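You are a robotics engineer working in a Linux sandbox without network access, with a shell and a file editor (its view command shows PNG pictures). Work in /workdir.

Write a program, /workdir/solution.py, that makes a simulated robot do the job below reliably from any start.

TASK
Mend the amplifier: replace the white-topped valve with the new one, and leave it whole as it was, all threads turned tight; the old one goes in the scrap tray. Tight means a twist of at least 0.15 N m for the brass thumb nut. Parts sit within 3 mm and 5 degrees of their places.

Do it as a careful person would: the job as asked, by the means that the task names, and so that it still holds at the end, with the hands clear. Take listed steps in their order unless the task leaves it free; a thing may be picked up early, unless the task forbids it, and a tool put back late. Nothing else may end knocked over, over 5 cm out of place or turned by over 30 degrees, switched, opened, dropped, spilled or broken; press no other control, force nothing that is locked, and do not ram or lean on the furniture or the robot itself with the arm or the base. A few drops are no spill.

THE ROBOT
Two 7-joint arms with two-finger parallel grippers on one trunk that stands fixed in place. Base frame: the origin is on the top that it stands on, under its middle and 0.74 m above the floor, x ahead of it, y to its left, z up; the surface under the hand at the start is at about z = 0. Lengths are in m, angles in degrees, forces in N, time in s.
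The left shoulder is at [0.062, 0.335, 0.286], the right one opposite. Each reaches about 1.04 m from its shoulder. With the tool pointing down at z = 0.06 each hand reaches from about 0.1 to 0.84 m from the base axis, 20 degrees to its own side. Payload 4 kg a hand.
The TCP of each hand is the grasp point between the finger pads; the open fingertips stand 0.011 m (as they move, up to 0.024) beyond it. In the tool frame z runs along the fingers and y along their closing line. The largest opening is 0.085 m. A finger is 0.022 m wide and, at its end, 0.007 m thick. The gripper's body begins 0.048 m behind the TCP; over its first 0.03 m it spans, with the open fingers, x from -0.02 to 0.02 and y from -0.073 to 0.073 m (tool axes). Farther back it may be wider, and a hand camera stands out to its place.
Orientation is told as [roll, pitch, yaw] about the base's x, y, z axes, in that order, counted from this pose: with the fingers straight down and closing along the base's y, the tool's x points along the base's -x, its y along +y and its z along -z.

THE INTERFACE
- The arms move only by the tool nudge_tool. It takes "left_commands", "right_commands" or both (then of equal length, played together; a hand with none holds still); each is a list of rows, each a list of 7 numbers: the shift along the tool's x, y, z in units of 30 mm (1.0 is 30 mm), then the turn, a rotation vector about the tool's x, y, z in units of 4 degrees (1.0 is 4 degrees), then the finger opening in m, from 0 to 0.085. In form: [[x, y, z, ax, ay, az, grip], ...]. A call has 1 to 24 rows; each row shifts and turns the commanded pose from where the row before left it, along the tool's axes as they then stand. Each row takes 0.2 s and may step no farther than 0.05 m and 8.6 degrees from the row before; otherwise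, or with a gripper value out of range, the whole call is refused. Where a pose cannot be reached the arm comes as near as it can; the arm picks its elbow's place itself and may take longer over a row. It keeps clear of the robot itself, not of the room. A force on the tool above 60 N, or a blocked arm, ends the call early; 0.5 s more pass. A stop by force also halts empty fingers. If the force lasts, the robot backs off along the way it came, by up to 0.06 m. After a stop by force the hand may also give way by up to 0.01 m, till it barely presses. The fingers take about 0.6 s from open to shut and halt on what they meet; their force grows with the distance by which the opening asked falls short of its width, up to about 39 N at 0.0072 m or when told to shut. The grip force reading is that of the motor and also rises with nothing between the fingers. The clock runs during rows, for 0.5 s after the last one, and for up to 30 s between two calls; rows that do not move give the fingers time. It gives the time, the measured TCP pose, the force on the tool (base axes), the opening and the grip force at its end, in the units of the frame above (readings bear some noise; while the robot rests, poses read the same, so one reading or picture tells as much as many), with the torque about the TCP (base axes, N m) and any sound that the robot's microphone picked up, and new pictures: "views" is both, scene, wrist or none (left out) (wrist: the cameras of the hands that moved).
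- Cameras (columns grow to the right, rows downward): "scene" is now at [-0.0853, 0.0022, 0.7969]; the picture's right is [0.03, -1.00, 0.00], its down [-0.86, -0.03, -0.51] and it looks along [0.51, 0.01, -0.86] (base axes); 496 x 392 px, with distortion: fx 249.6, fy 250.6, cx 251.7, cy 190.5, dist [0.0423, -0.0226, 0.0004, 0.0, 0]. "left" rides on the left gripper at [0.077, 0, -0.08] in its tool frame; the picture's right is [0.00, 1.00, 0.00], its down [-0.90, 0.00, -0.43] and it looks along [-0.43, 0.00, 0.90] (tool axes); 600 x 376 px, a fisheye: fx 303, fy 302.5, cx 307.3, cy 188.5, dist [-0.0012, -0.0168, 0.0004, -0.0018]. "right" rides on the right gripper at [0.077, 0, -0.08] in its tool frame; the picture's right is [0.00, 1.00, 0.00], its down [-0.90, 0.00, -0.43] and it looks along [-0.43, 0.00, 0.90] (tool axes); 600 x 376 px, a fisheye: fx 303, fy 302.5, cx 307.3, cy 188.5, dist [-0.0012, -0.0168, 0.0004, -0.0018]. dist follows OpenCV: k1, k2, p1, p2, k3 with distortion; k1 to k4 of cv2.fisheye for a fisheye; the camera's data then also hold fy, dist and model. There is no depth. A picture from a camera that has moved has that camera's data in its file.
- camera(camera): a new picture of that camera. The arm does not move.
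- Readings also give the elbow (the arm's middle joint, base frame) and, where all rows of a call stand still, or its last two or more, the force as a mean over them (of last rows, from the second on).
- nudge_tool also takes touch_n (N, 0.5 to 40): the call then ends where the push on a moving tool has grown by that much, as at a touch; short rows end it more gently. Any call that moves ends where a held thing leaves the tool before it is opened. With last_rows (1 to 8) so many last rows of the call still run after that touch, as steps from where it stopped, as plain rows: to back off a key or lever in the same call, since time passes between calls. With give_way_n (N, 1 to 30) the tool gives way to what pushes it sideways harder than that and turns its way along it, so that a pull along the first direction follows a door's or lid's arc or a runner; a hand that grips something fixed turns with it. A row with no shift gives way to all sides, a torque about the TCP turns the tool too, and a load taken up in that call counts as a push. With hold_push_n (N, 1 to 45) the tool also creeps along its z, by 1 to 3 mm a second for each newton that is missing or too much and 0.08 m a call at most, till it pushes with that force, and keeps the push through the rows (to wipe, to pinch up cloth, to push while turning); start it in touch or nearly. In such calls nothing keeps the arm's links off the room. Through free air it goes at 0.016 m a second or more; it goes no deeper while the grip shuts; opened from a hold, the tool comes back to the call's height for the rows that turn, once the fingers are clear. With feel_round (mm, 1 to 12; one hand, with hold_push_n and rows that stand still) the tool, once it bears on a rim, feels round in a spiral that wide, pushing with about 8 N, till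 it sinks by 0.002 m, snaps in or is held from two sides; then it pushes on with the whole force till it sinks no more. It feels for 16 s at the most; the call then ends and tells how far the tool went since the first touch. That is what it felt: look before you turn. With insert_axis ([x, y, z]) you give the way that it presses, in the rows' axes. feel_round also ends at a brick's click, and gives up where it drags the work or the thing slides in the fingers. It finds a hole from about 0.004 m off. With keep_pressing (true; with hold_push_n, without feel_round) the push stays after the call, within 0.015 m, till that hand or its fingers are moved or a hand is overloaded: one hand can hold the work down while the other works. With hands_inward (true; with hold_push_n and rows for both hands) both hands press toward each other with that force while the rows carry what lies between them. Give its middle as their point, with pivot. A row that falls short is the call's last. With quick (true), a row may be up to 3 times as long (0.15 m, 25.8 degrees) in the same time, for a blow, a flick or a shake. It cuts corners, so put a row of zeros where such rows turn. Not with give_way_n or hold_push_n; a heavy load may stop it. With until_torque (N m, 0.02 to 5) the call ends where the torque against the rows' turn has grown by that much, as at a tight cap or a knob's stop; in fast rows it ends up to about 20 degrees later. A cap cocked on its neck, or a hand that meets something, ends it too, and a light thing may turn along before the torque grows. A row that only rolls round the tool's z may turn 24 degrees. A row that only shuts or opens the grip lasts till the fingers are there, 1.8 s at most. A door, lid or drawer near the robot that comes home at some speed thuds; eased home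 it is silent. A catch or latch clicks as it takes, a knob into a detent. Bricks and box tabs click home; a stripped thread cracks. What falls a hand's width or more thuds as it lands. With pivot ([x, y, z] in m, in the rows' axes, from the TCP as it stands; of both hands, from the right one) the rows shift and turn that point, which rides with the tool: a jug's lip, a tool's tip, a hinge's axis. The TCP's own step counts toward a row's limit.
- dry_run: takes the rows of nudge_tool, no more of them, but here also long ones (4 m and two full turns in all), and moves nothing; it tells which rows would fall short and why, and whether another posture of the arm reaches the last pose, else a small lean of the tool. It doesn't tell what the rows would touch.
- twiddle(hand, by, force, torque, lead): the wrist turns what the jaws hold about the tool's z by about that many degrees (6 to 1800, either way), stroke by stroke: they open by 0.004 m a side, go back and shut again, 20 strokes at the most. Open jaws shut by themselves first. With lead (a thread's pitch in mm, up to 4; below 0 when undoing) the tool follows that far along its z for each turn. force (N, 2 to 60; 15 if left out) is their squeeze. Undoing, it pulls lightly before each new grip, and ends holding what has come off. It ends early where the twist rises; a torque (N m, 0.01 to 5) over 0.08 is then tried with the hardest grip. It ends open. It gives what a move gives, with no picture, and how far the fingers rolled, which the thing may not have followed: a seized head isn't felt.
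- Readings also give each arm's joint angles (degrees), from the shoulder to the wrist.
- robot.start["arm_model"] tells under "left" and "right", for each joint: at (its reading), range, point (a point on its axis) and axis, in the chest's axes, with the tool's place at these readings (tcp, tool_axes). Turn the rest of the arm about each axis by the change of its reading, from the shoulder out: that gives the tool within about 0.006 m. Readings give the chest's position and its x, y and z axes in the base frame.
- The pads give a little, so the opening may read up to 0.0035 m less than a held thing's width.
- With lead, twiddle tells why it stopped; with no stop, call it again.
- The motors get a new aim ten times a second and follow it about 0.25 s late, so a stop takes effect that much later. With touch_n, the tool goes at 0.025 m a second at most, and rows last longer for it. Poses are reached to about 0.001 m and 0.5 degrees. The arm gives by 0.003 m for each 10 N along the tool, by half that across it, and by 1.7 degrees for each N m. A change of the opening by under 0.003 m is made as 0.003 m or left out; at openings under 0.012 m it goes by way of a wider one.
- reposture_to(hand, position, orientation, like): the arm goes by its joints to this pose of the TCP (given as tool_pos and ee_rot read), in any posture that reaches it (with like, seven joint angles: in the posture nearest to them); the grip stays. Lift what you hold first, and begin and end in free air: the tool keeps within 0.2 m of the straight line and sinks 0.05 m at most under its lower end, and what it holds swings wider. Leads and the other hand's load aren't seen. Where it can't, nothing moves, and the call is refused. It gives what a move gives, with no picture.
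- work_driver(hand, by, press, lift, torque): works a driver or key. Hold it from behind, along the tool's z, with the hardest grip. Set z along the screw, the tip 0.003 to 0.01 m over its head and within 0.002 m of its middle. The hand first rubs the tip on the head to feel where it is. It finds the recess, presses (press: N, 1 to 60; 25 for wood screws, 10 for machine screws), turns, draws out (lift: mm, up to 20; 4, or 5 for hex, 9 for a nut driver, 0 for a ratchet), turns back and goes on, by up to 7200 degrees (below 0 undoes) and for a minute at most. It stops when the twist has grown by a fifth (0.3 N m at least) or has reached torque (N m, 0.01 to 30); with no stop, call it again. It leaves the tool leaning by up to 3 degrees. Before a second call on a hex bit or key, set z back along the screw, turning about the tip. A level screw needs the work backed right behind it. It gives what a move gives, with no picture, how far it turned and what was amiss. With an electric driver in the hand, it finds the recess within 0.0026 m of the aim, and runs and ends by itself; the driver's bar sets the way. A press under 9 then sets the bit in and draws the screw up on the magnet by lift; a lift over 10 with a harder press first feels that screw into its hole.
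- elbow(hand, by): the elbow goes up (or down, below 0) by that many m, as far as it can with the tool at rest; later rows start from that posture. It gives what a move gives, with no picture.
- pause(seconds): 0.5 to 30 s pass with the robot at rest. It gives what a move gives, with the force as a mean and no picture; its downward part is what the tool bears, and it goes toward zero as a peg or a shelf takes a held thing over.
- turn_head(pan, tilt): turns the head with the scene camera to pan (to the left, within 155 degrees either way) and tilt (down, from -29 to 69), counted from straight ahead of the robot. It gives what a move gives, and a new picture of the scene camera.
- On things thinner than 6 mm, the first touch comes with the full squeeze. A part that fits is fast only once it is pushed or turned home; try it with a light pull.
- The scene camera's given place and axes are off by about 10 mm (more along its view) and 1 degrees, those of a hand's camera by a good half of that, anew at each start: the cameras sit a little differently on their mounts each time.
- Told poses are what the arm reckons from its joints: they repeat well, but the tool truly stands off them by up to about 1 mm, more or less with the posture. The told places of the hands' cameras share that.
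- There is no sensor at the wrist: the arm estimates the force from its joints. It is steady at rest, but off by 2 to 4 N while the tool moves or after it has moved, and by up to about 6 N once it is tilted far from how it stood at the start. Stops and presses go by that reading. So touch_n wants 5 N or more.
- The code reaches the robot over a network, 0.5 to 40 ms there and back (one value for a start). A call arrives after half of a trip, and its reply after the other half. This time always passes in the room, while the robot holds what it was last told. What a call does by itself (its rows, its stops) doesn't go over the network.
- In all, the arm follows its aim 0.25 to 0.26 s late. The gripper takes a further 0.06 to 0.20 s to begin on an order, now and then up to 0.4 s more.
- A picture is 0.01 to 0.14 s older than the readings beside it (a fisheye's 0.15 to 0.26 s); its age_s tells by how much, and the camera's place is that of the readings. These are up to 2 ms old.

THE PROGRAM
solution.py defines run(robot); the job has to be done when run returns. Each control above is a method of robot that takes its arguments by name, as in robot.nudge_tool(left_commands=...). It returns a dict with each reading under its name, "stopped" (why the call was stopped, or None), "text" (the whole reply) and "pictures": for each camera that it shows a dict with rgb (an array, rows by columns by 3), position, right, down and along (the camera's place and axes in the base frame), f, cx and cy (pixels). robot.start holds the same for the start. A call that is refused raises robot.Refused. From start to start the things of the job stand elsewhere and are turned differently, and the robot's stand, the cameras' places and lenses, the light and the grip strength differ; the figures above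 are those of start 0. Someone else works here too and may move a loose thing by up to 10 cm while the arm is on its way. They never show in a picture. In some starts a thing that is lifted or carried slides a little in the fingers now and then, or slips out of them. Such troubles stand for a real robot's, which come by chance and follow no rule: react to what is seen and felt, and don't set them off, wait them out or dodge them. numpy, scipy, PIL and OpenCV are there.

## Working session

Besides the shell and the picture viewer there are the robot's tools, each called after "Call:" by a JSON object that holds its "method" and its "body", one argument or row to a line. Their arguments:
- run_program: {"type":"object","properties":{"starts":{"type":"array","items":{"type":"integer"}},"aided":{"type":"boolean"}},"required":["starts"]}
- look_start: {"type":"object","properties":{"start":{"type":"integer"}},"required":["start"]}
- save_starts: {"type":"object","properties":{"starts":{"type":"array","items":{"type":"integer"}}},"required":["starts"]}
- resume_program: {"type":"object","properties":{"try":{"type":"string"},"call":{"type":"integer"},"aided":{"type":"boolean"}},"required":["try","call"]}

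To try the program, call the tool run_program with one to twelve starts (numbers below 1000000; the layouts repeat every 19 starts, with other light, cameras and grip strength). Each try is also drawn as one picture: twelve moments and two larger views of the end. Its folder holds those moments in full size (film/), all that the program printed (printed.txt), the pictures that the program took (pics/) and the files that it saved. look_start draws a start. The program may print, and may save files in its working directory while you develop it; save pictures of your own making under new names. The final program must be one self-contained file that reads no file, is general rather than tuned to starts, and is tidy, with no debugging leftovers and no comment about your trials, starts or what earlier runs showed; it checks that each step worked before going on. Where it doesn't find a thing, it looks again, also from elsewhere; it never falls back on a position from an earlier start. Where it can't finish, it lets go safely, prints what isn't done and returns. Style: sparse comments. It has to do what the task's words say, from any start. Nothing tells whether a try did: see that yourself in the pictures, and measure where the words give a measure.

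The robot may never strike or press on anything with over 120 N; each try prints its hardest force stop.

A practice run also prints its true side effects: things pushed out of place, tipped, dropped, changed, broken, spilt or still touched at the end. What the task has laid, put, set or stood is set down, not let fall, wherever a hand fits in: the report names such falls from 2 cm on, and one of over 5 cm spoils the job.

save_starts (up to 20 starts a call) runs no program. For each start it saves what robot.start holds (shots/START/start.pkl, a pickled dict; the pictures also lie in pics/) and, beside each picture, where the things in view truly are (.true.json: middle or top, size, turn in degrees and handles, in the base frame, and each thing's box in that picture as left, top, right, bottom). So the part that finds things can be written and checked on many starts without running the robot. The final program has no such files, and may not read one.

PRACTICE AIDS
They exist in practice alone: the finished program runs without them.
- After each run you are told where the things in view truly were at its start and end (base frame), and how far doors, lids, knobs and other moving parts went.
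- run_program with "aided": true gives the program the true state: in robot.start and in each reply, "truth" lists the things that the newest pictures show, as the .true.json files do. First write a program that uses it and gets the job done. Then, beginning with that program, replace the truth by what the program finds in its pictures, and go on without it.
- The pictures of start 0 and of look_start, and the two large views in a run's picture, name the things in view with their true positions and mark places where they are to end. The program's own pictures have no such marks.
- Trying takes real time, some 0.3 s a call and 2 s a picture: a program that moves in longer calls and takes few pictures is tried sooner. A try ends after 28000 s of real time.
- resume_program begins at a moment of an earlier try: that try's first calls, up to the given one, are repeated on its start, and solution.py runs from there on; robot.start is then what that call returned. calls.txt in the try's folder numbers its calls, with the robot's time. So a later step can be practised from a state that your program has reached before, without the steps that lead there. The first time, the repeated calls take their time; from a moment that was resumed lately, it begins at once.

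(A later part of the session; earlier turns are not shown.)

```bash
cd /workdir && sed -n '421,900p' dev/job.py; cat dev/wrap.py; cat dev/x2.py
```

```text
            if np.linalg.norm(arm.load.thing.p - NUT_GRIP * UP) < 0.0015:
                if self.start_nut(arm):
                    return self.tighten(arm)
                self.turn_over(arm)
        raise Trouble('the thread does not take the nut')

    # ---- the cage

    def across(self, arm):
        """The upright hand, in the amplifier's frame, that closes from front to back and is easier on the wrist."""
        p = self.amp.at([0, 0, CAGE_TOP])
        return min((rot(UP, yaw) @ DOWN for yaw in (90, -90)), key=lambda R: abs(arm.chain.posture(p, self.amp.R @ R)[0][6]))

    def seated_cage(self):
        return new_cage(self.amp.at([0, 0, CHASSIS_TOP]), self.amp.yaw)

    def cage_on_amplifier(self, views):
        """Tells if it is there at all, and if it is down over the stud."""
        gaps = see_through(views, self.seated_cage().at(lattice(box((-0.022, 0.022), (-0.056, 0.056), (CAGE_HEIGHT,)), 0.003)))
        note('cage gaps', gaps)
        return gaps < 0.4, gaps < 0.4 and all(stud_shows(view, self.amp) for view in views)

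    def cage_grasp(self, cage):
        flip = 180 * (abs(wrap(cage.yaw - self.amp.yaw)) > 90)
        return cage.at([0, 0, CAGE_GRIP]), cage.R @ rot(UP, flip) @ self.cage_grip

    def take_cage(self, arm):
        views = self.sight_amplifier(arm)
        there, seated = self.cage_on_amplifier(views)
        if there:
            cage = self.seated_cage() if seated else fit_caught_cage(views, self.amp)
            note('cage', cage.middle, cage.R[:, 2], cage.yaw, borne_out(views, cage))
            self.reach_for(arm, *self.cage_grasp(cage), CAGE_OPENING if seated else WIDE, 0.05, 'cage')
            arm.take('cage', cage, CAGE_WIDTH)
            self.loose.pop('cage', None)
            arm.move(*self.cage_grasp(self.seated_cage().carried(0.02 * UP, np.eye(3))), step=0.005)
        else:
            left_at, cage = self.loose.get('cage'), self.search(arm, 'cage')
            # While it stands as it was set down, that place is truer than the pictures.
            if left_at and np.linalg.norm(cage.p - left_at.p) < 0.002 and abs(wrap(cage.yaw - left_at.yaw, 180)) < 2:
                cage = self.loose['cage'] = left_at
            self.pick_up('cage', arm, *self.cage_grasp(cage), CAGE_WIDTH, CAGE_OPENING)
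            arm.back_off(0.02, 0.005)
        arm.back_off(0.09, 0.012)

    def cage_spot(self, arm):
        return self.free_spot(arm, (CAGE_WIDTH, 0.118), 0.09, (1, -1))

    def remove_cage(self):
        arm = self.use(self.left)
        self.cage_grip = self.across(arm)
        spot = self.cage_spot(arm)
        if not arm.load:
            self.take_cage(arm)
        self.put_aside(arm, spot)

    def refit_cage(self):
        arm = self.use(self.left)
        if arm.load:
            self.put_aside(arm)
        self.take_cage(arm)
        p, R = self.amp.at([0, 0, CHASSIS_TOP + CAGE_GRIP]), self.amp.R @ self.cage_grip
        arm.cross(p + 0.11 * UP, R, 0.255, within=0.001)
        view = arm.look()
        note('amp still', borne_out([view], self.amp))
        require(borne_out([view], self.amp) > 0.1, 'the amplifier is not where it was')
        require(not arm.feel(p + 0.025 * UP, 0.005), 'the cage does not go over the valves')
        arm.arrive(p + 0.025 * UP, R, 0.0006)
        arm.feel(p - 0.006 * UP)
        if arm.p[2] > p[2] + 0.003:
            arm.wait(2, hold_push_n=10, feel_round=4)
            arm.feel(np.r_[arm.p[:2], p[2] - 0.006])
        require(arm.p[2] < p[2] + 0.01, 'the cage does not sit down')
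        arm.open(CAGE_OPENING)
        arm.back_off(0.06)
        require(all(self.cage_on_amplifier(self.sight_amplifier(arm))), 'the cage is not in its place')

    # ---- passing a valve between the hands

    def meeting(self, top):
        """The valve where the hands pass it, its x axis toward the hand that has its base."""
        toward_top = np.sign(top.chain.shoulder[1]) * Y
        R = axes(UP + 0.36 * toward_top, -toward_top)
        return new_valve(VALVE_MEETING - BASE_GRIP * R[:, 2], R)

    def glass_grasp(self, top, wrist):
        valve = self.meeting(top)
        p = valve.at([0, 0, GLASS_GRIP])
        return p, top.rolled(p, axes(-valve.R[:, 2], X), wrist)

    def inspect(self, top):
        """Shows the valve in the top hand to the other hand's camera from four sides; tells if its key was seen."""
        viewer, held = self.other(top), top.load.thing
        side = 1 if top.q[6] > 0 else -1
        top.cross(*self.glass_grasp(top, 135 * side), 0.26)
        p, R = base_grasp(self.meeting(top))
        viewer.open(PASSING_OPENING)
        viewer.cross(p - 0.05 * R[:, 2], R, min(0.26, viewer.aim_p[2]))
        camera, views = Camera(viewer.camera.gain, np.repeat([0.0007, 0.004], 3)), []
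        for wrist in side * np.array([135, 45, -45, -135]):
            if views:
                top.travel(*self.glass_grasp(top, wrist))
            views.append(viewer.look().seen_from(top.p, top.R, camera))
        held.solids, held.free = [RAISED_BASE, SPIGOT], [0, 1, 2, 3, 4]
        support = fit(views, [held], (20, 12, 6, 3, 2.5), camera)
        key = line_angle(views, held, KEY_STRIPE, 45)
        note('held', held.p, held.R[:, 2], held.yaw, key, list(support.values()), top.carried.middle)
        require(support[RAISED_BASE] > 60, 'the valve in the hand was not seen well')
        if key is not None:
            held.R = held.R @ rot(UP, key)
        return key is not None

    def pass_down(self, top):
        receiver, valve = self.other(top), top.carried
        valve = new_valve(valve.p, axes(valve.R[:, 2], self.meeting(top).R[:, 0]))
        p, R = base_grasp(valve)
        receiver.move(p - 0.04 * R[:, 2], R, within=0.001)
        require(not receiver.feel(p, 0.005), 'the hands met')
        receiver.take(top.load.name, valve, BASE_WIDTH)
        top.open(PASSING_OPENING)
        top.back_off(0.015)

    def pass_up(self, giver, turn):
        """The top hand takes the valve by its glass, with its x axis as near to turn's as the valve allows."""
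        top, valve = self.other(giver), giver.carried
        p, R = valve.at([0, 0, GLASS_GRIP]), axes(-valve.R[:, 2], turn[:, 0])
        top.travel(p + (top.aim_p - p) @ R[:, 2] * R[:, 2], R, 0.001)
        require(not top.feel(p, 0.005), 'the hands met')
        top.take(giver.load.name, valve, GLASS_WIDTH)
        giver.open(PASSING_OPENING)
        giver.back_off(0.05)

    def hold_level(self):
        """Passes a valve that hangs by its top to the other hand; returns the hand that holds it from the side."""
        top = self.holder
        if by_top(top.load):
            self.inspect(top)
            self.pass_down(top)
            top.back_off(0.045)
        return self.use(self.holder)

    def lying_grasp(self, name, valve, arms):
        """The best way for one of the arms to take the lying valve: by its base, ready to be passed on, or else anyhow."""
        options = []
        for base, along, way in ((0, BASE_GRIP, -1), (4, BASE_GRIP, 1), (4.5, 0.053, -1), (4.5, 0.053, 1)):
            straight = axes(-axes(valve.R[:, 2], UP)[:, 0], way * valve.R[:, 2])
            width, pitches = BASE_WIDTH if along == BASE_GRIP else GLASS_WIDTH, range(-30, 31 if base else 19, 6)
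            for roll, pitch, depth in itertools.product(range(-30, 31, 6), pitches, (0.013, 0.016, 0.019)):
                R = straight @ rot(X, roll) @ rot(Y, pitch)
                cost = base + (abs(roll) + 0.7 * abs(pitch)) / 30 + 100 * (depth - GRIP_DEPTH)
                options.append((cost, valve.at(along * UP) - depth * R[:, 2], R, width, VALVE_OPENING))
        grasp = self.best_pose(name, arms, options)
        require(grasp, f'no way was found to take the {name}')
        return grasp[:4]

    def take_lying_valve(self, name):
        valve = self.search(self.scout(), name)
        arm, p, R, _ = self.lying_grasp(name, valve, self.link.arms)
        self.use(arm).open(VALVE_OPENING)
        arm.cross(p - 0.07 * R[:, 2], arm.leaned(p - 0.07 * R[:, 2], R), within=0.01)
        before, valve = valve, self.spot(name, [arm.look()], valve.middle)
        require(valve, f'the {name} is not where it was')
        self.loose[name] = valve
        note('valve', valve.middle, heading(valve.R[:, 2]))
        require(apart(valve.p, before.p) < 0.03, f'the {name} is not where it was')
        arm, p, R, width = self.lying_grasp(name, valve, [arm])
        require(angle_between(R, arm.R) < 60, f'the {name} is not as it was')
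        arm.move(p - 0.04 * R[:, 2], R, within=0.001)
        require(not arm.feel(p, 0.004), f'the fingers met something beside the {name}')
        arm.take(name, new_valve(valve.p, axes(valve.R[:, 2], -R[:, 2])), width)
        del self.loose[name]
        arm.back_off(0.04, 0.012)

    # ---- the valves

    def seat(self, socket):
        return new_valve(self.amp.at(socket + VALVE_SEAT * UP), self.amp.R @ rot(UP, 180))

    def stands(self, views, socket):
        """Whether a valve stands in the socket: it then hides the red chassis behind it."""
        behind = see_through(views, self.seat(socket).at(lathe((0.06, 0.008), (0.07, 0.008))))
        note('red behind', behind)
        return behind < 0.3

    def take_valve(self, name, views):
        """Draws it from the socket if the left hand's views show it there, or else picks it up where it lies."""
        if not views or not self.stands(views, self.socket):
            return self.take_lying_valve(name)
        arm, valve = self.left, self.seat(self.socket)
        self.reach_for(arm, valve.at([0, 0, GLASS_GRIP]), self.amp.R @ self.across(arm), VALVE_OPENING, 0.07, name)
        arm.take(name, valve, GLASS_WIDTH)
        self.loose.pop(name, None)
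        arm.back_off(0.02, 0.003)
        arm.back_off(0.11)

    def take_old_valve(self):
        views = self.sight_amplifier(self.use(self.left))
        if self.socket is None:
            sockets = sorted((side * SOCKET_SPACING / 2 * Y for side in (1, -1)), key=lambda s: top_level(views, self.seat(s)))
            plain, white = (top_level(views, self.seat(socket)) for socket in sockets)
            note('domes', plain, white, sockets[1])
            require(white > 1.5 * plain, 'neither valve has a white top')
            self.socket = sockets[1]
        self.take_valve('old valve', views)

    def scrap_old_valve(self):
        if 'old valve' in self.loose:
            arm = self.scout()
            tray = self.search(arm, 'tray')
            if holds_valve(arm.look(), tray):
                del self.loose['old valve']
                return
        if not self.holder:
            self.take_old_valve()
        arm = self.hold_level()
        tray = self.search(arm, 'tray')
        place = self.lying_place(arm, tray.at([0, 0, TRAY_FLOOR + BASE_WIDTH / 2]), tray.R[:, 1])
        self.touch_down(arm, *arm.placing(place), 0.24)
        require(still_there(arm.look(), tray), 'the tray is not where it was')
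        self.loose['old valve'] = arm.carried
        arm.open(BASE_WIDTH + 0.008)
        arm.back_off(0.08)
        require(holds_valve(arm.look(), tray), 'the old valve does not lie in the tray')
        del self.loose['old valve']

    def present(self, giver):
        top = self.other(giver)
        giver.cross(*giver.placing(self.meeting(top)), 0.24)
        p, R = self.glass_grasp(top, 135)
        top.open(PASSING_OPENING)
        top.cross(p - 0.05 * R[:, 2], R, 0.3)
        self.pass_up(giver, R)

    def line_up_key(self, top):
        """Takes the valve anew till its key will face the socket's with the fingers clear of the stud."""
        wanted = heading(self.across(top).T @ -X)
        for _ in range(5):
            off = wrap(top.load.thing.yaw - wanted) if self.inspect(top) else 50
            note('off', off)
            if abs(off) < 25:
                self.other(top).back_off(0.07, 0.03)
                return
            p, R = self.glass_grasp(top, -off / 2 * top.chain.roll_sign)
            top.travel(p, R)
            self.pass_down(top)
            self.pass_up(self.other(top), R @ rot(UP, off))
        raise Trouble('the key of the new valve could not be lined up')

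    def insert(self, arm):
        self.sight_amplifier(arm)
        p, R = arm.placing(self.seat(self.socket))
        arm.cross(p + 0.115 * UP, R, within=0.001)
        self.tried_socket = True
        require(not arm.feel(p + 0.025 * UP, 0.005), 'the new valve met something above the socket')
        arm.arrive(p + 0.025 * UP, R, 0.0006)
        snaps = self.link.snaps
        arm.feel(p - 0.004 * UP, 0.0015, 6)
        if arm.p[2] > p[2] + 0.0085:
            arm.wait(2, hold_push_n=8, feel_round=4)
        require(arm.p[2] < p[2] + 0.0085, 'the pins do not go into the socket')
        for force in (25, 32):
            if self.link.snaps == snaps or force == 25:
                arm.wait(10, hold_push_n=force)
        require(self.link.snaps > snaps, 'the new valve does not snap home')
        arm.open(VALVE_OPENING)
        arm.back_off(0.07)

    def key_error(self, arm):
        """By how much the seated valve's stripe misses the mark of its socket, as seen from the front."""
        valve = self.seat(self.socket)
        p = valve.at([0.06, 0, 0.17 - VALVE_SEAT])
        arm.cross(p, arm.leaned(p, self.amp.R @ DOWN), 0.2, within=0.01)
        views = [arm.look()]
        stripe, mark = line_angle(views, valve, KEY_STRIPE, 25), line_angle(views, valve, SOCKET_MARK, 25)
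        note('key error', stripe, mark)
        require(stripe is not None and abs(stripe) < 25, 'the stripe of the new valve is not at the front')
        return stripe - (1.18 * mark if mark is not None and abs(mark) < 10 else 0)

    def square_new_valve(self):
        """The socket leaves the key some play: the valve is turned within it till the marks are in line."""
        arm = self.scout()
        for _ in range(3):
            error = self.key_error(arm)
            if abs(error) < 2.5:
                return
            p, R = self.seat(self.socket).at([0, 0, GLASS_GRIP]), self.amp.R @ self.across(arm)
            self.reach_for(arm, p, rot(UP, error / 2) @ R, VALVE_OPENING, 0.05, 'new valve')
            arm.shut(GLASS_WIDTH)
            arm.line(p, rot(UP, -error / 2) @ R)
            arm.wait(6, hold_push_n=20)
            arm.open(VALVE_OPENING)
            arm.back_off(0.07)
        raise Trouble('the new valve does not stay in line with its mark')

    def fit_new_valve(self):
        if not self.holder:
            self.take_valve('new valve', self.tried_socket and self.sight_amplifier(self.use(self.left)))
        if not by_top(self.holder.load) and not by_base(self.holder.load):
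            self.put_aside(self.holder)
            self.take_lying_valve('new valve')
        if by_base(self.holder.load):
            self.present(self.holder)
        require(by_top(self.holder.load), 'the new valve could not be taken by its base')
        self.line_up_key(self.holder)
        self.insert(self.use(self.holder))

    # ---- getting out of trouble

    def recover(self):
        """Frees both hands from whatever they are at, keeping hold of what comes along."""
        for arm in self.link.arms:
            arm.sync()
            if arm.load and not arm.holding:
                self.loose[arm.load.name], arm.load = arm.carried, None
        for arm in sorted(self.link.arms, key=lambda arm: arm.holding):
            if arm.parked or arm.holding and not arm.feel(arm.aim_p - 0.03 * arm.aim_R[:, 2], 0.003, 12):
                continue
            if arm.grip == 0 and arm.gap > 0.005:
                arm.open(min(arm.gap + 0.012, WIDE))
            arm.line(arm.aim_p - 0.05 * arm.aim_R[:, 2], step=0.015)
            arm.open(max(arm.grip, VALVE_OPENING))

    def attempt(self, step):
        for tried in range(ATTEMPTS):
            try:
                if tried:
                    self.recover()
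                step()
                return True
            except Trouble as trouble:
                print(f'{step.__name__}: {trouble}')
                note('TROUBLE', trouble)
        return False

    def let_go(self):
        self.recover()
        if self.holder:
            self.put_aside(self.holder)
        for arm in self.link.arms:
            arm.park()

    def lower_and_let_go(self):
        self.recover()
        arm = self.holder
        if arm:
            arm.feel(np.r_[arm.p[:2], 0], 0.005)
            arm.open(arm.gap + 0.012)
            arm.back_off(0.06)

    def withdraw(self):
        self.scout().rise(0.3)


def run(robot):
    job = Job(robot)
    steps = [job.survey, job.remove_nut, job.remove_cage, job.scrap_old_valve, job.fit_new_valve, job.square_new_valve,
             job.refit_cage, job.refit_nut, job.withdraw]
    while steps and job.attempt(steps[0]):
        steps.pop(0)
    if steps:
        if not job.attempt(job.let_go):
            job.attempt(job.lower_and_let_go)
        print('Not done:', ', '.join(step.__name__.replace('_', ' ') for step in steps))
    else:
        print('Done.')


# ======== dev wrapper
import pickle as _pk, sys as _sys, os as _os, time as _time, traceback as _tb
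np.set_printoptions(precision=4, suppress=True, linewidth=200)
_log = open('log.txt', 'w', buffering=1)
def note(*a): print(*a, file=_log)
_F = lambda v, k=1, d=1: '[' + ','.join(f'{x * k:.{d}f}' for x in v) + ']'
class _Rec:
    def __init__(s, robot, replay=None, upto=0):
        s.robot, s.Refused, s.n, s.seen = robot, robot.Refused, 0, {}
        s.tape = []
        if replay:
            with open(replay, 'rb') as f:
                try:
                    while len(s.tape) <= upto: s.tape.append(_pk.load(f))
                except EOFError: pass
        s.start = s.tape[0] if s.tape else robot.start
        s.out = open('tape.pkl', 'wb'); _pk.dump(s.start, s.out)
        s.truth(s.start)
    def truth(s, r):
        for t in r.get('truth') or []:
            if 'centre' not in t or 'leaflet' in t['name']: continue
            name = t['name']
            if name == 'valve' and 'good' in s.seen and np.linalg.norm(np.subtract(t['centre'], s.seen['good'][0])) < 0.012: name = 'good'
            elif name == 'valve' and 'good' not in s.seen and t['centre'][2] > 0.08: name = 'good'
            v = (t['centre'], t['yaw'], t['tilt'])
            if s.seen.get(name) != v: note('        T', name, _F(v[0], 1000, 0), v[1], v[2])
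            s.seen[name] = v
    def __getattr__(s, name):
        def call(**kw):
            if name != 'dry_run': s.n += 1
            if s.n < len(s.tape) and name != 'dry_run':
                old, _, r = s.tape[s.n]
                if old != name: raise SystemExit(f'replay: call {s.n} is {name}, tape has {old}')
            else:
                r = getattr(s.robot, name)(**kw)
            if name == 'dry_run': return r
            _pk.dump((name, kw, r), s.out); s.out.flush()
            side = kw.get('hand') or kw.get('camera') or ('left' if 'left_commands' in kw else 'right')
            f = _sys._getframe(1); path = []
            while f:
                if f.f_code.co_name not in ('call', 'follow', 'line', 'run', '_run', '<module>', '<lambda>', 'attempt') and f.f_code.co_filename == call.__code__.co_filename: path.append(f.f_code.co_name)
                f = f.f_back
            opts = {k: (_F(v, 1, 0) if k == 'like' else v) for k, v in kw.items() if 'commands' not in k and k not in ('hand', 'camera', 'position', 'orientation')}
            rows = len(kw.get(side + '_commands', []))
            line = f'{s.n} {r.get("clock", "")} {".".join(path[::-1][-4:])} {side[0].upper()}{rows or ""} {opts or ""}'
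            if name != 'camera' and side + '_tool_pos' in r:
                g = lambda k: r[side + '_' + k]
                extra = [x for x in r['text'].split('\n') if not x.startswith(('left_', 'right_', 'chest', 'head', 'clock', 'hardest')) and 'joints allow' not in x]
                line += f' {_F(g("tool_pos"), 1000)} {_F(g("ee_rot"))} F{_F(g("ft_force"))} g{g("finger_gap") * 1000:.1f} q{_F(g("joint angles"), 1, 0)} ' + ' | '.join(extra)
            note(line); s.truth(r)
            return r
        return call
_run = run
def run(robot):
    rec = _Rec(robot, *globals().get('REPLAY', ()))
    try: globals().get('experiment', _run)(rec)
    except Exception:
        note(_tb.format_exc()); print(_tb.format_exc()[-300:])
    note('cpu', _time.process_time())
def restored(robot, name):
    d = _pk.load(open(f'/workdir/dev/snaps/{name}.pkl', 'rb')); job = Job(robot)
    def thing(kind, pose):
        t = {'nut': lambda: new_nut(pose[0]), 'cage': lambda: new_cage(pose[0], 0), 'tray': lambda: new_tray(pose[0], 0), 'board': lambda: new_board(pose[0], 0),
             'amp': lambda: new_amplifier(pose[0], 0)}.get(kind, lambda: new_valve(*pose))()
        t.p, t.R = pose[0].copy(), pose[1].copy()
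        return t
    job.board, job.amp = thing('board', d['board']), thing('amp', d['amp'])
    job.__dict__.update(d['plain']); job.loose = {k: thing(k, v) for k, v in d['loose'].items()}
    for arm, (mount, gain, load) in zip(job.link.arms, d['arms']):
        arm.camera.mount, arm.camera.gain, arm.grip = mount, gain, 0.0 if load else round(arm.gap, 3)
        arm.load = load and Load(load[0], thing(load[0], load[1]), load[2])
    return job
def next_case():
    q = open('/workdir/dev/cases.txt').read().split('\n'); open('/workdir/dev/cases.txt', 'w').write('\n'.join(q[1:]))
    print('case', q[0]); return eval(q[0])
def is_grey(c):
    return is_part(c) * ramp(light(c), 150, 125)

CAGE = Solid(box((-0.025, 0.025), (-0.059, 0.059), (0, CAGE_HEIGHT)), is_grey, lambda c: 1 - is_grey(c), 0.003, 10)
CAGE_EDGES = np.vstack([np.roll(box((-1, 1), (-1, 1), (-0.9, -0.3, 0.3, 0.9)), k, 1) for k in range(3)])

def tumbled_cage(middle, R):
    return Thing([CAGE], middle - CAGE_HEIGHT / 2 * R[:, 2], R, range(6), [CAGE.vertices])

def cage_guesses(views, near, others):
    """Boxes that fill the grey patches which the other things do not account for, climbed to from random poses."""
    def merit(places, turns, blur):
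        total = 0
        for view, grey in zip(views, greys):
            grey = cv2.GaussianBlur(grey, (0, 0), blur)
            inner, outer = (sample(grey, view.project(places[:, None] + CAGE_EDGES * (half + d) @ turns.swapaxes(1, 2)))
                            for d in (-0.0005 - 0.001 * blur, 0.002 + 0.001 * blur))
            facing = (CAGE_EDGES * ((view.t - places)[:, None] @ turns) > half) & (np.abs(CAGE_EDGES) == 1)
            total += inner.mean(1) - np.average(outer, 1, (facing.sum(2) == 1) + 1e-9)
        return total

    half, random, greys = np.ptp(CAGE.vertices, axis=0) / 2, np.random.default_rng(0), []
    for view in views:
        grey = is_grey(view.colour(np.indices(view.open.shape[::-1]).T))
        greys.append((view.open * (grey * view.without(others).open + grey - 1)).astype(np.float32))
    places = np.r_[near[:2], 0] + lattice(box((-0.22, 0.22), (-0.22, 0.22), (0.025, 0.16)), 0.01)
    filled = sum(sample(cv2.GaussianBlur(grey, (0, 0), 16), view.project(places)) for view, grey in zip(views, greys))
    places = places[random.choice(np.argsort(-filled)[:400], 6000)]
    turns = Rot.from_quat(random.normal(size=(6000, 4))).as_matrix()
    for keep, blur in ((200, 6), (100, 4), (40, 2.5), (12, 1.5)):
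        best = np.argsort(-merit(places, turns, blur))[:keep]
        places, turns = places[best], turns[best]
        for _ in range(6):
            steps = random.normal(size=(12, keep, 6)) * np.linspace(0, blur, 12)[:, None, None]
            places = (places + 0.001 * steps[..., :3]).reshape(-1, 3)
            turns = Rot.from_rotvec(0.025 * steps[..., 3:].reshape(-1, 3)).as_matrix() @ np.tile(turns, (12, 1, 1))
            m = merit(places, turns, blur)
            best = m.reshape(12, keep).argmax(0) * keep + np.arange(keep)
            places, turns = places[best], turns[best]
    note('merit', np.sort(m[best])[::-1] / len(views))
    return [tumbled_cage(*pose) for pose in zip(places, turns)]

Face = namedtuple('Face', 'normal across slots plain')
SLOT_PITCH = 0.0072
TOP_SLOTS = np.outer((-1, 1), 0.016 + SLOT_PITCH * np.arange(6)).ravel()
TOP = Face(UP, Y, box((-0.01, 0, 0.01), TOP_SLOTS, (CAGE_HEIGHT,)), box((-0.014, -0.008, 0.008, 0.014), np.linspace(-0.008, 0.008, 6), (CAGE_HEIGHT,)))
FACES = [TOP, TOP._replace(normal=-UP)] + [
    Face(side * normal, across, *(side * normal * half + np.outer(np.repeat(SLOT_PITCH * np.arange(-n, n + 1), len(zs)), across) + np.outer(np.tile(zs, 2 * n + 1), UP) for zs in ((0.02, 0.04, 0.06), (0.005, 0.075))))
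    for normal, across, half, n in ((X, Y, 0.025, 7), (Y, X, 0.059, 2)) for side in (1, -1)]

def slotting(view, cage, face):
    """How squarely the view has that face, and by what factor it is more striped where it has slots than where it is plain."""
    def stripes(points):
        uv = view.project(cage.at(points[:, None] + np.outer((-0.5, 0, 0.5), SLOT_PITCH * face.across)))
        return np.mean(np.abs(light(view.colour(uv)) @ [0.5, -1, 0.5]) * view.shows(uv).all(1)) + 2

    facing = unit(view.t - cage.at(face.slots.mean(0))) @ cage.R @ face.normal
    return max(facing, 0), np.log(stripes(face.slots) / stripes(face.plain))

def top_evidence(views, cage):
    return sum(facing * (excess - 0.7) for facing, excess in (slotting(view, cage, TOP) for view in views))

def slotted(views, cage):
    return max(np.prod(slotting(view, cage, face)) for view in views for face in FACES)
```

```bash
cd /workdir && cat dev/t38.py; echo ------; cat dev/t40.py; echo ------; cat dev/rp.py; echo -----; cat dev/snap.py; echo -----; cat dev/e19.py; echo ----; cat dev/build.sh dev/mk.sh dev/lg.sh; cat /tmp/ed.py; ls runs | tail -40; ls dev/snaps
```

```text
__name__='x'; exec(open('/workdir/dev/coll.py').read()); exec(open('/workdir/dev/x2.py').read())
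np.set_printoptions(legacy='1.25')
def find(views,near,j):
    others=[t.above(CHASSIS_TOP) if t is j.amp else t for t in j.obstacles('cage')]
    G=cage_guesses(views,near,others)
    for g in G: fit(views,[g],(5,3,2.5))
    G=[max((tumbled_cage(c.middle,c.R@rot(X,a)) for a in (0,180)),key=lambda c:top_evidence(views,c)) for c in G]
    return max(G,key=lambda g:borne_out(views,g)+0.2*slotted(views,g))
def rep(tag,views,c,tr): print(tag,tr['tilt'],'|',((c.middle-tr['centre'])*1000).round(1),np.degrees(np.arccos(c.R[2,2])).round(1),'share',round(borne_out(views,c),2),'slotted',round(slotted(views,c),2),'top',round(top_evidence(views,c),2))
for r,(vs,m,R) in pickle.load(open('/workdir/dev/data/drops.pkl','rb')).items():
    views=[unpack(v) for v in vs]; j=snapjob('052_start110_130'); j.loose['cage']=None
    for vv in (views,views[::2],views[1::2]): rep((r,len(vv)),vv,find(vv,m,j),dict(centre=m,tilt=np.degrees(np.arccos(R[2,2])).round(1)))
D=sum((pickle.load(open(f'/workdir/dev/data/{k}.pkl','rb')) for k in 'ab'),[])
n116=0
for d in D:
    if d['kind'] not in('cage','amp'): continue
    if d['run'].endswith('116'):
        n116+=1
        if n116>9: continue
    if d['kind']=='amp' and d['run'][-3:] not in ('113','119','120','110'): continue
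    views=[unpack(v) for v in d['views']]
    j=Job(Fake(d['run'],1)); j.amp=new_amplifier(*d['amp'])
    if d['kind']=='cage':
        j.board=new_board(*d['board']); j.loose={'tray':new_tray(d['loose']['tray'][0],heading(d['loose']['tray'][1][:,0]))}; near=d['near']
    else: j.board=new_board(j.amp.at([0.024,0,0]),0); near=j.amp.p; j.loose={'tray':new_tray(j.amp.at([-0.036,0.205,0]),0)}
    j.loose['cage']=None; tr=d['true']
    rep(f"{d['run'][-3:]} {d['n']} {d['kind']} off {apart(near,np.array(tr['centre'])):.2f}",views,find(views,near,j),tr)
------
__name__='x'; exec(open('/workdir/dev/coll.py').read()); exec(open('/workdir/dev/x2.py').read())
np.set_printoptions(legacy='1.25')
LID=Solid(CAGE.vertices[1::2],is_grey,is_anything,0.003,10)
def rep(tag,views,amp):
    c=Thing([LID],amp.at([0,0,CHASSIS_TOP]),amp.R,(0,1,2,5)); s0=borne_out(views,c); fit(views,[c],(5,3,2.5))
    gaps = see_through(views, amp.at(lattice(box((-0.022, 0.022), (-0.056, 0.056), (CAGE_TOP,)), 0.003)))
    print(tag,round(s0,2),round(borne_out(views,c),2),((c.p-amp.at([0,0,CHASSIS_TOP]))*1000).round(1),round(c.yaw,1),'gaps',round(gaps,2),[stud_shows(v,amp) for v in views],round(top_evidence(views,c),1))
for r,(vs,m,R) in pickle.load(open('/workdir/dev/data/drops.pkl','rb')).items():
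    if r in(53,62):
        views=[unpack(v) for v in vs]; j=snapjob('052_start110_130')
        for vv in (views[::2],views[1::2]): rep(r,vv,j.amp)
D=sum((pickle.load(open(f'/workdir/dev/data/{k}.pkl','rb')) for k in 'ab'),[])
for d in sorted((d for d in D if d['kind']=='amp'),key=lambda d:d['true']['centre'][2]):
    rep(f"{d['run'][-3:]} {d['n']} {d['true']['centre'][2]}",[unpack(v) for v in d['views']],new_amplifier(*d['amp']))
------
# replay helpers: the job object of a run as it stood at a call, using that run's own solution
exec(open('/workdir/dev/off.py').read())
import os,glob
note=lambda *a:None
def job_at(run,n):
    src=open(f'/workdir/runs/{run}/solution.py').read() if os.path.exists(f'/workdir/runs/{run}/solution.py') else open(f'/workdir/dev/hist/{run[:3]}.py').read()
    g={'note':lambda *a:None,'print':lambda *a:None}; exec(src.split('# ======== dev wrapper')[0],g)
    old=g['Job'](Fake(run,n))
    try:
        for st in ['survey','remove_nut','remove_cage','scrap_old_valve','fit_new_valve','square_new_valve','refit_cage','refit_nut','finish','withdraw']:
            if hasattr(old,st): old.attempt(getattr(old,st))
    except End: pass
    j=Job(Fake(run,n)); j.link.state=old.link.state
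    j.board=new_board(old.board.p,old.board.yaw); j.amp=new_amplifier(old.amp.p,old.amp.yaw)
    for k in ('socket','cage_grip','nut_out'): setattr(j,k,getattr(old,k))
    def conv(name,t):
        new={'nut':lambda:new_nut(t.p),'cage':lambda:new_cage(t.p,0),'tray':lambda:new_tray(t.p,0)}.get(name,lambda:new_valve(t.p,t.R))()
        new.p,new.R=t.p,t.R
        return new
    j.loose={k:conv(k,t) for k,t in old.loose.items()}
    for a,b in zip(j.link.arms,old.link.arms):
        a.camera.mount,a.camera.gain=b.camera.mount,b.camera.gain
        if b.load: a.load=Load(b.load.name,conv(b.load.name,b.load.thing),b.load.width)
    return j
def look_at(run,n,j=None):
    t=tape(run); j=j or job_at(run,n-1); arm=getattr(j,t[n][1]['camera']); j.link.state=state_at(t,n)
    v=view_at(t,n,j)
    return j,(v.without([arm.carried]) if arm.load else v)
def grid(ims,c):
    while len(ims)%c: ims.append(ims[0]*0)
    cv2.imwrite('/workdir/v/a.png',np.vstack([np.hstack(ims[i:i+c]) for i in range(0,len(ims),c)]))
def snapjob(name):
    d=pickle.load(open(f'/workdir/dev/snaps/{name}.pkl','rb')); j=Job(Fake(name.rsplit('_',1)[0],1))
    j.board=new_board(d['board'][0],0); j.board.R=d['board'][1]; j.amp=new_amplifier(d['amp'][0],0); j.amp.R=d['amp'][1]
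    for a,(m,g,_) in zip(j.link.arms,d['arms']): a.camera.mount,a.camera.gain=m,g
    for k,(p,R) in d['loose'].items():
        t={'nut':lambda:new_nut(p),'cage':lambda:new_cage(p,0),'tray':lambda:new_tray(p,0)}.get(k,lambda:new_valve(p,R))(); t.p,t.R=p,R; j.loose[k]=t
    return j
def wire(im,v,thing,k,boxes,col=(0,255,0)):
    for b in boxes:
        lo,hi=b.min(0),b.max(0)
        for i in range(3):
            for s in itertools.product((0,1),repeat=2):
                a=np.zeros(3); o=[x for x in range(3) if x!=i]
                for x,ss in zip(o,s): a[x]=(lo,hi)[ss][x]
                pts=np.repeat(a[None],12,0); pts[:,i]=np.linspace(lo[i],hi[i],12)
                cv2.polylines(im,[np.round((v.project(thing.at(pts))+0.5)*k-0.5).astype(np.int32)],False,col,1)
-----
exec(open('/workdir/dev/rp.py').read())
run,n=sys.argv[1],int(sys.argv[2]); j=job_at(run,n)
P=lambda t:(t.p,t.R)
d=dict(board=P(j.board),amp=P(j.amp),plain={k:getattr(j,k) for k in ('socket','cage_grip','nut_out')},loose={k:P(t) for k,t in j.loose.items()},
       arms=[(a.camera.mount,a.camera.gain,a.load and (a.load.name,P(a.load.thing),a.load.width)) for a in j.link.arms])
pickle.dump(d,open(f'/workdir/dev/snaps/{run}_{n}.pkl','wb')); print(d['loose'].keys(),d['plain'],[a[2] for a in d['arms']])
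-----

def experiment(robot):
    back, k, lead = next_case()
    job = restored(robot, '052_start110_130'); arm = job.left; arm.load = None; arm.grip = 0.0
    a, b = arm.aim_p, np.array([0.3766, 0.2399, 0.255])
    if back:
        arm.line(b); a, b = b, a
    arm.line(a + (b - a) * lead / 6)
    d = arm.aim_R.T @ (b - a) / 6 / 0.03
    job.link.call('nudge_tool', left_commands=[[*d, 0, 0, 0, 0.0 if i < k else 0.06] for i in range(min(k + 2, 6))]); arm.sync(); arm.grip = 0.044
    arm.line(np.r_[arm.aim_p[:2], 0.3])
    r = job.link.call('pause', seconds=3); r2 = job.link.call('camera', camera='left'); r = job.link.call('camera', camera='scene')
    t = [t for t in r['truth'] + r2['truth'] if 'cage' in t['name']]
    print('cage', (np.array(t[0]['centre']) - job.amp.p).round(3), t[0]['yaw'], t[0]['tilt'])
    job.look_round(arm, np.array(t[0]['centre']), 0.27, (135, 45, -45, -135))
----
#!/bin/bash
# builds the logged program and keeps a copy under the next run's number
cd /workdir; dev/mk.sh dev/see.py dev/arm.py dev/job.py "$@" dev/wrap.py
n=$(ls runs | sed 's/_.*//' | sort -n | tail -1); n=$(printf %03d $((10#$n+1)))
cp solution.py dev/hist/$n.py; python -m pyflakes solution.py 2>/dev/null; python -c "compile(open('solution.py').read(),'s','exec')" && echo built $n
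#!/bin/bash
cd /workdir; cat "$@" > solution.py
#!/bin/bash
# lg.sh run [from to] : notes only, or the calls from..to
f=/workdir/runs/$1/log.txt
if [ -z "$2" ]; then awk '/^[0-9]+ /{n=$1; if ($0 ~ /heard|left the tool|above 60|blocked/) print substr($0,1,60) " ..." substr($0,length($0)-60); next} /^        T/{next} {print "[" n "] " $0}' $f | cut -c1-200
else awk -v a=$2 -v b=$3 '/^[0-9]+ /{n=$1} n>=a && n<=b' $f | sed -e 's/the force on the tool changed by as much as was.*/TOUCH/' -e 's/ q\[[^]]*\]//' | cut -c1-${4:-210}; fi
import re
def edit(path, pairs):
    s=open(path).read()
    for a,b in pairs:
        assert s.count(a)==1, (s.count(a), a[:80])
        s=s.replace(a,b)
    open(path,'w').write(s)
def between(path, a, b):
    s=open(path).read(); i=s.index(a); j=s.index(b,i+1)
    return s[i:j]
034_start105
035_start105
036_start105
037_start105
038_start105
039_start105
040_start105
041_start105
042_start105
043_start105
044_start105
045_start105
046_start105
047_start105
048_start105
049_start105
050_start105
051_start105
052_start110
052_start111
052_start112
052_start113
052_start114
052_start115
052_start116
052_start117
052_start118
052_start119
052_start120
052_start121
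053_start110
054_start110
055_start110
056_start110
057_start110
058_start110
059_start110
060_start110
061_start110
062_start110
026_start103_107.pkl
026_start105_105.pkl
052_start110_130.pkl
052_start113_133.pkl
052_start116_121.pkl
052_start119_134.pkl
052_start120_127.pkl
```

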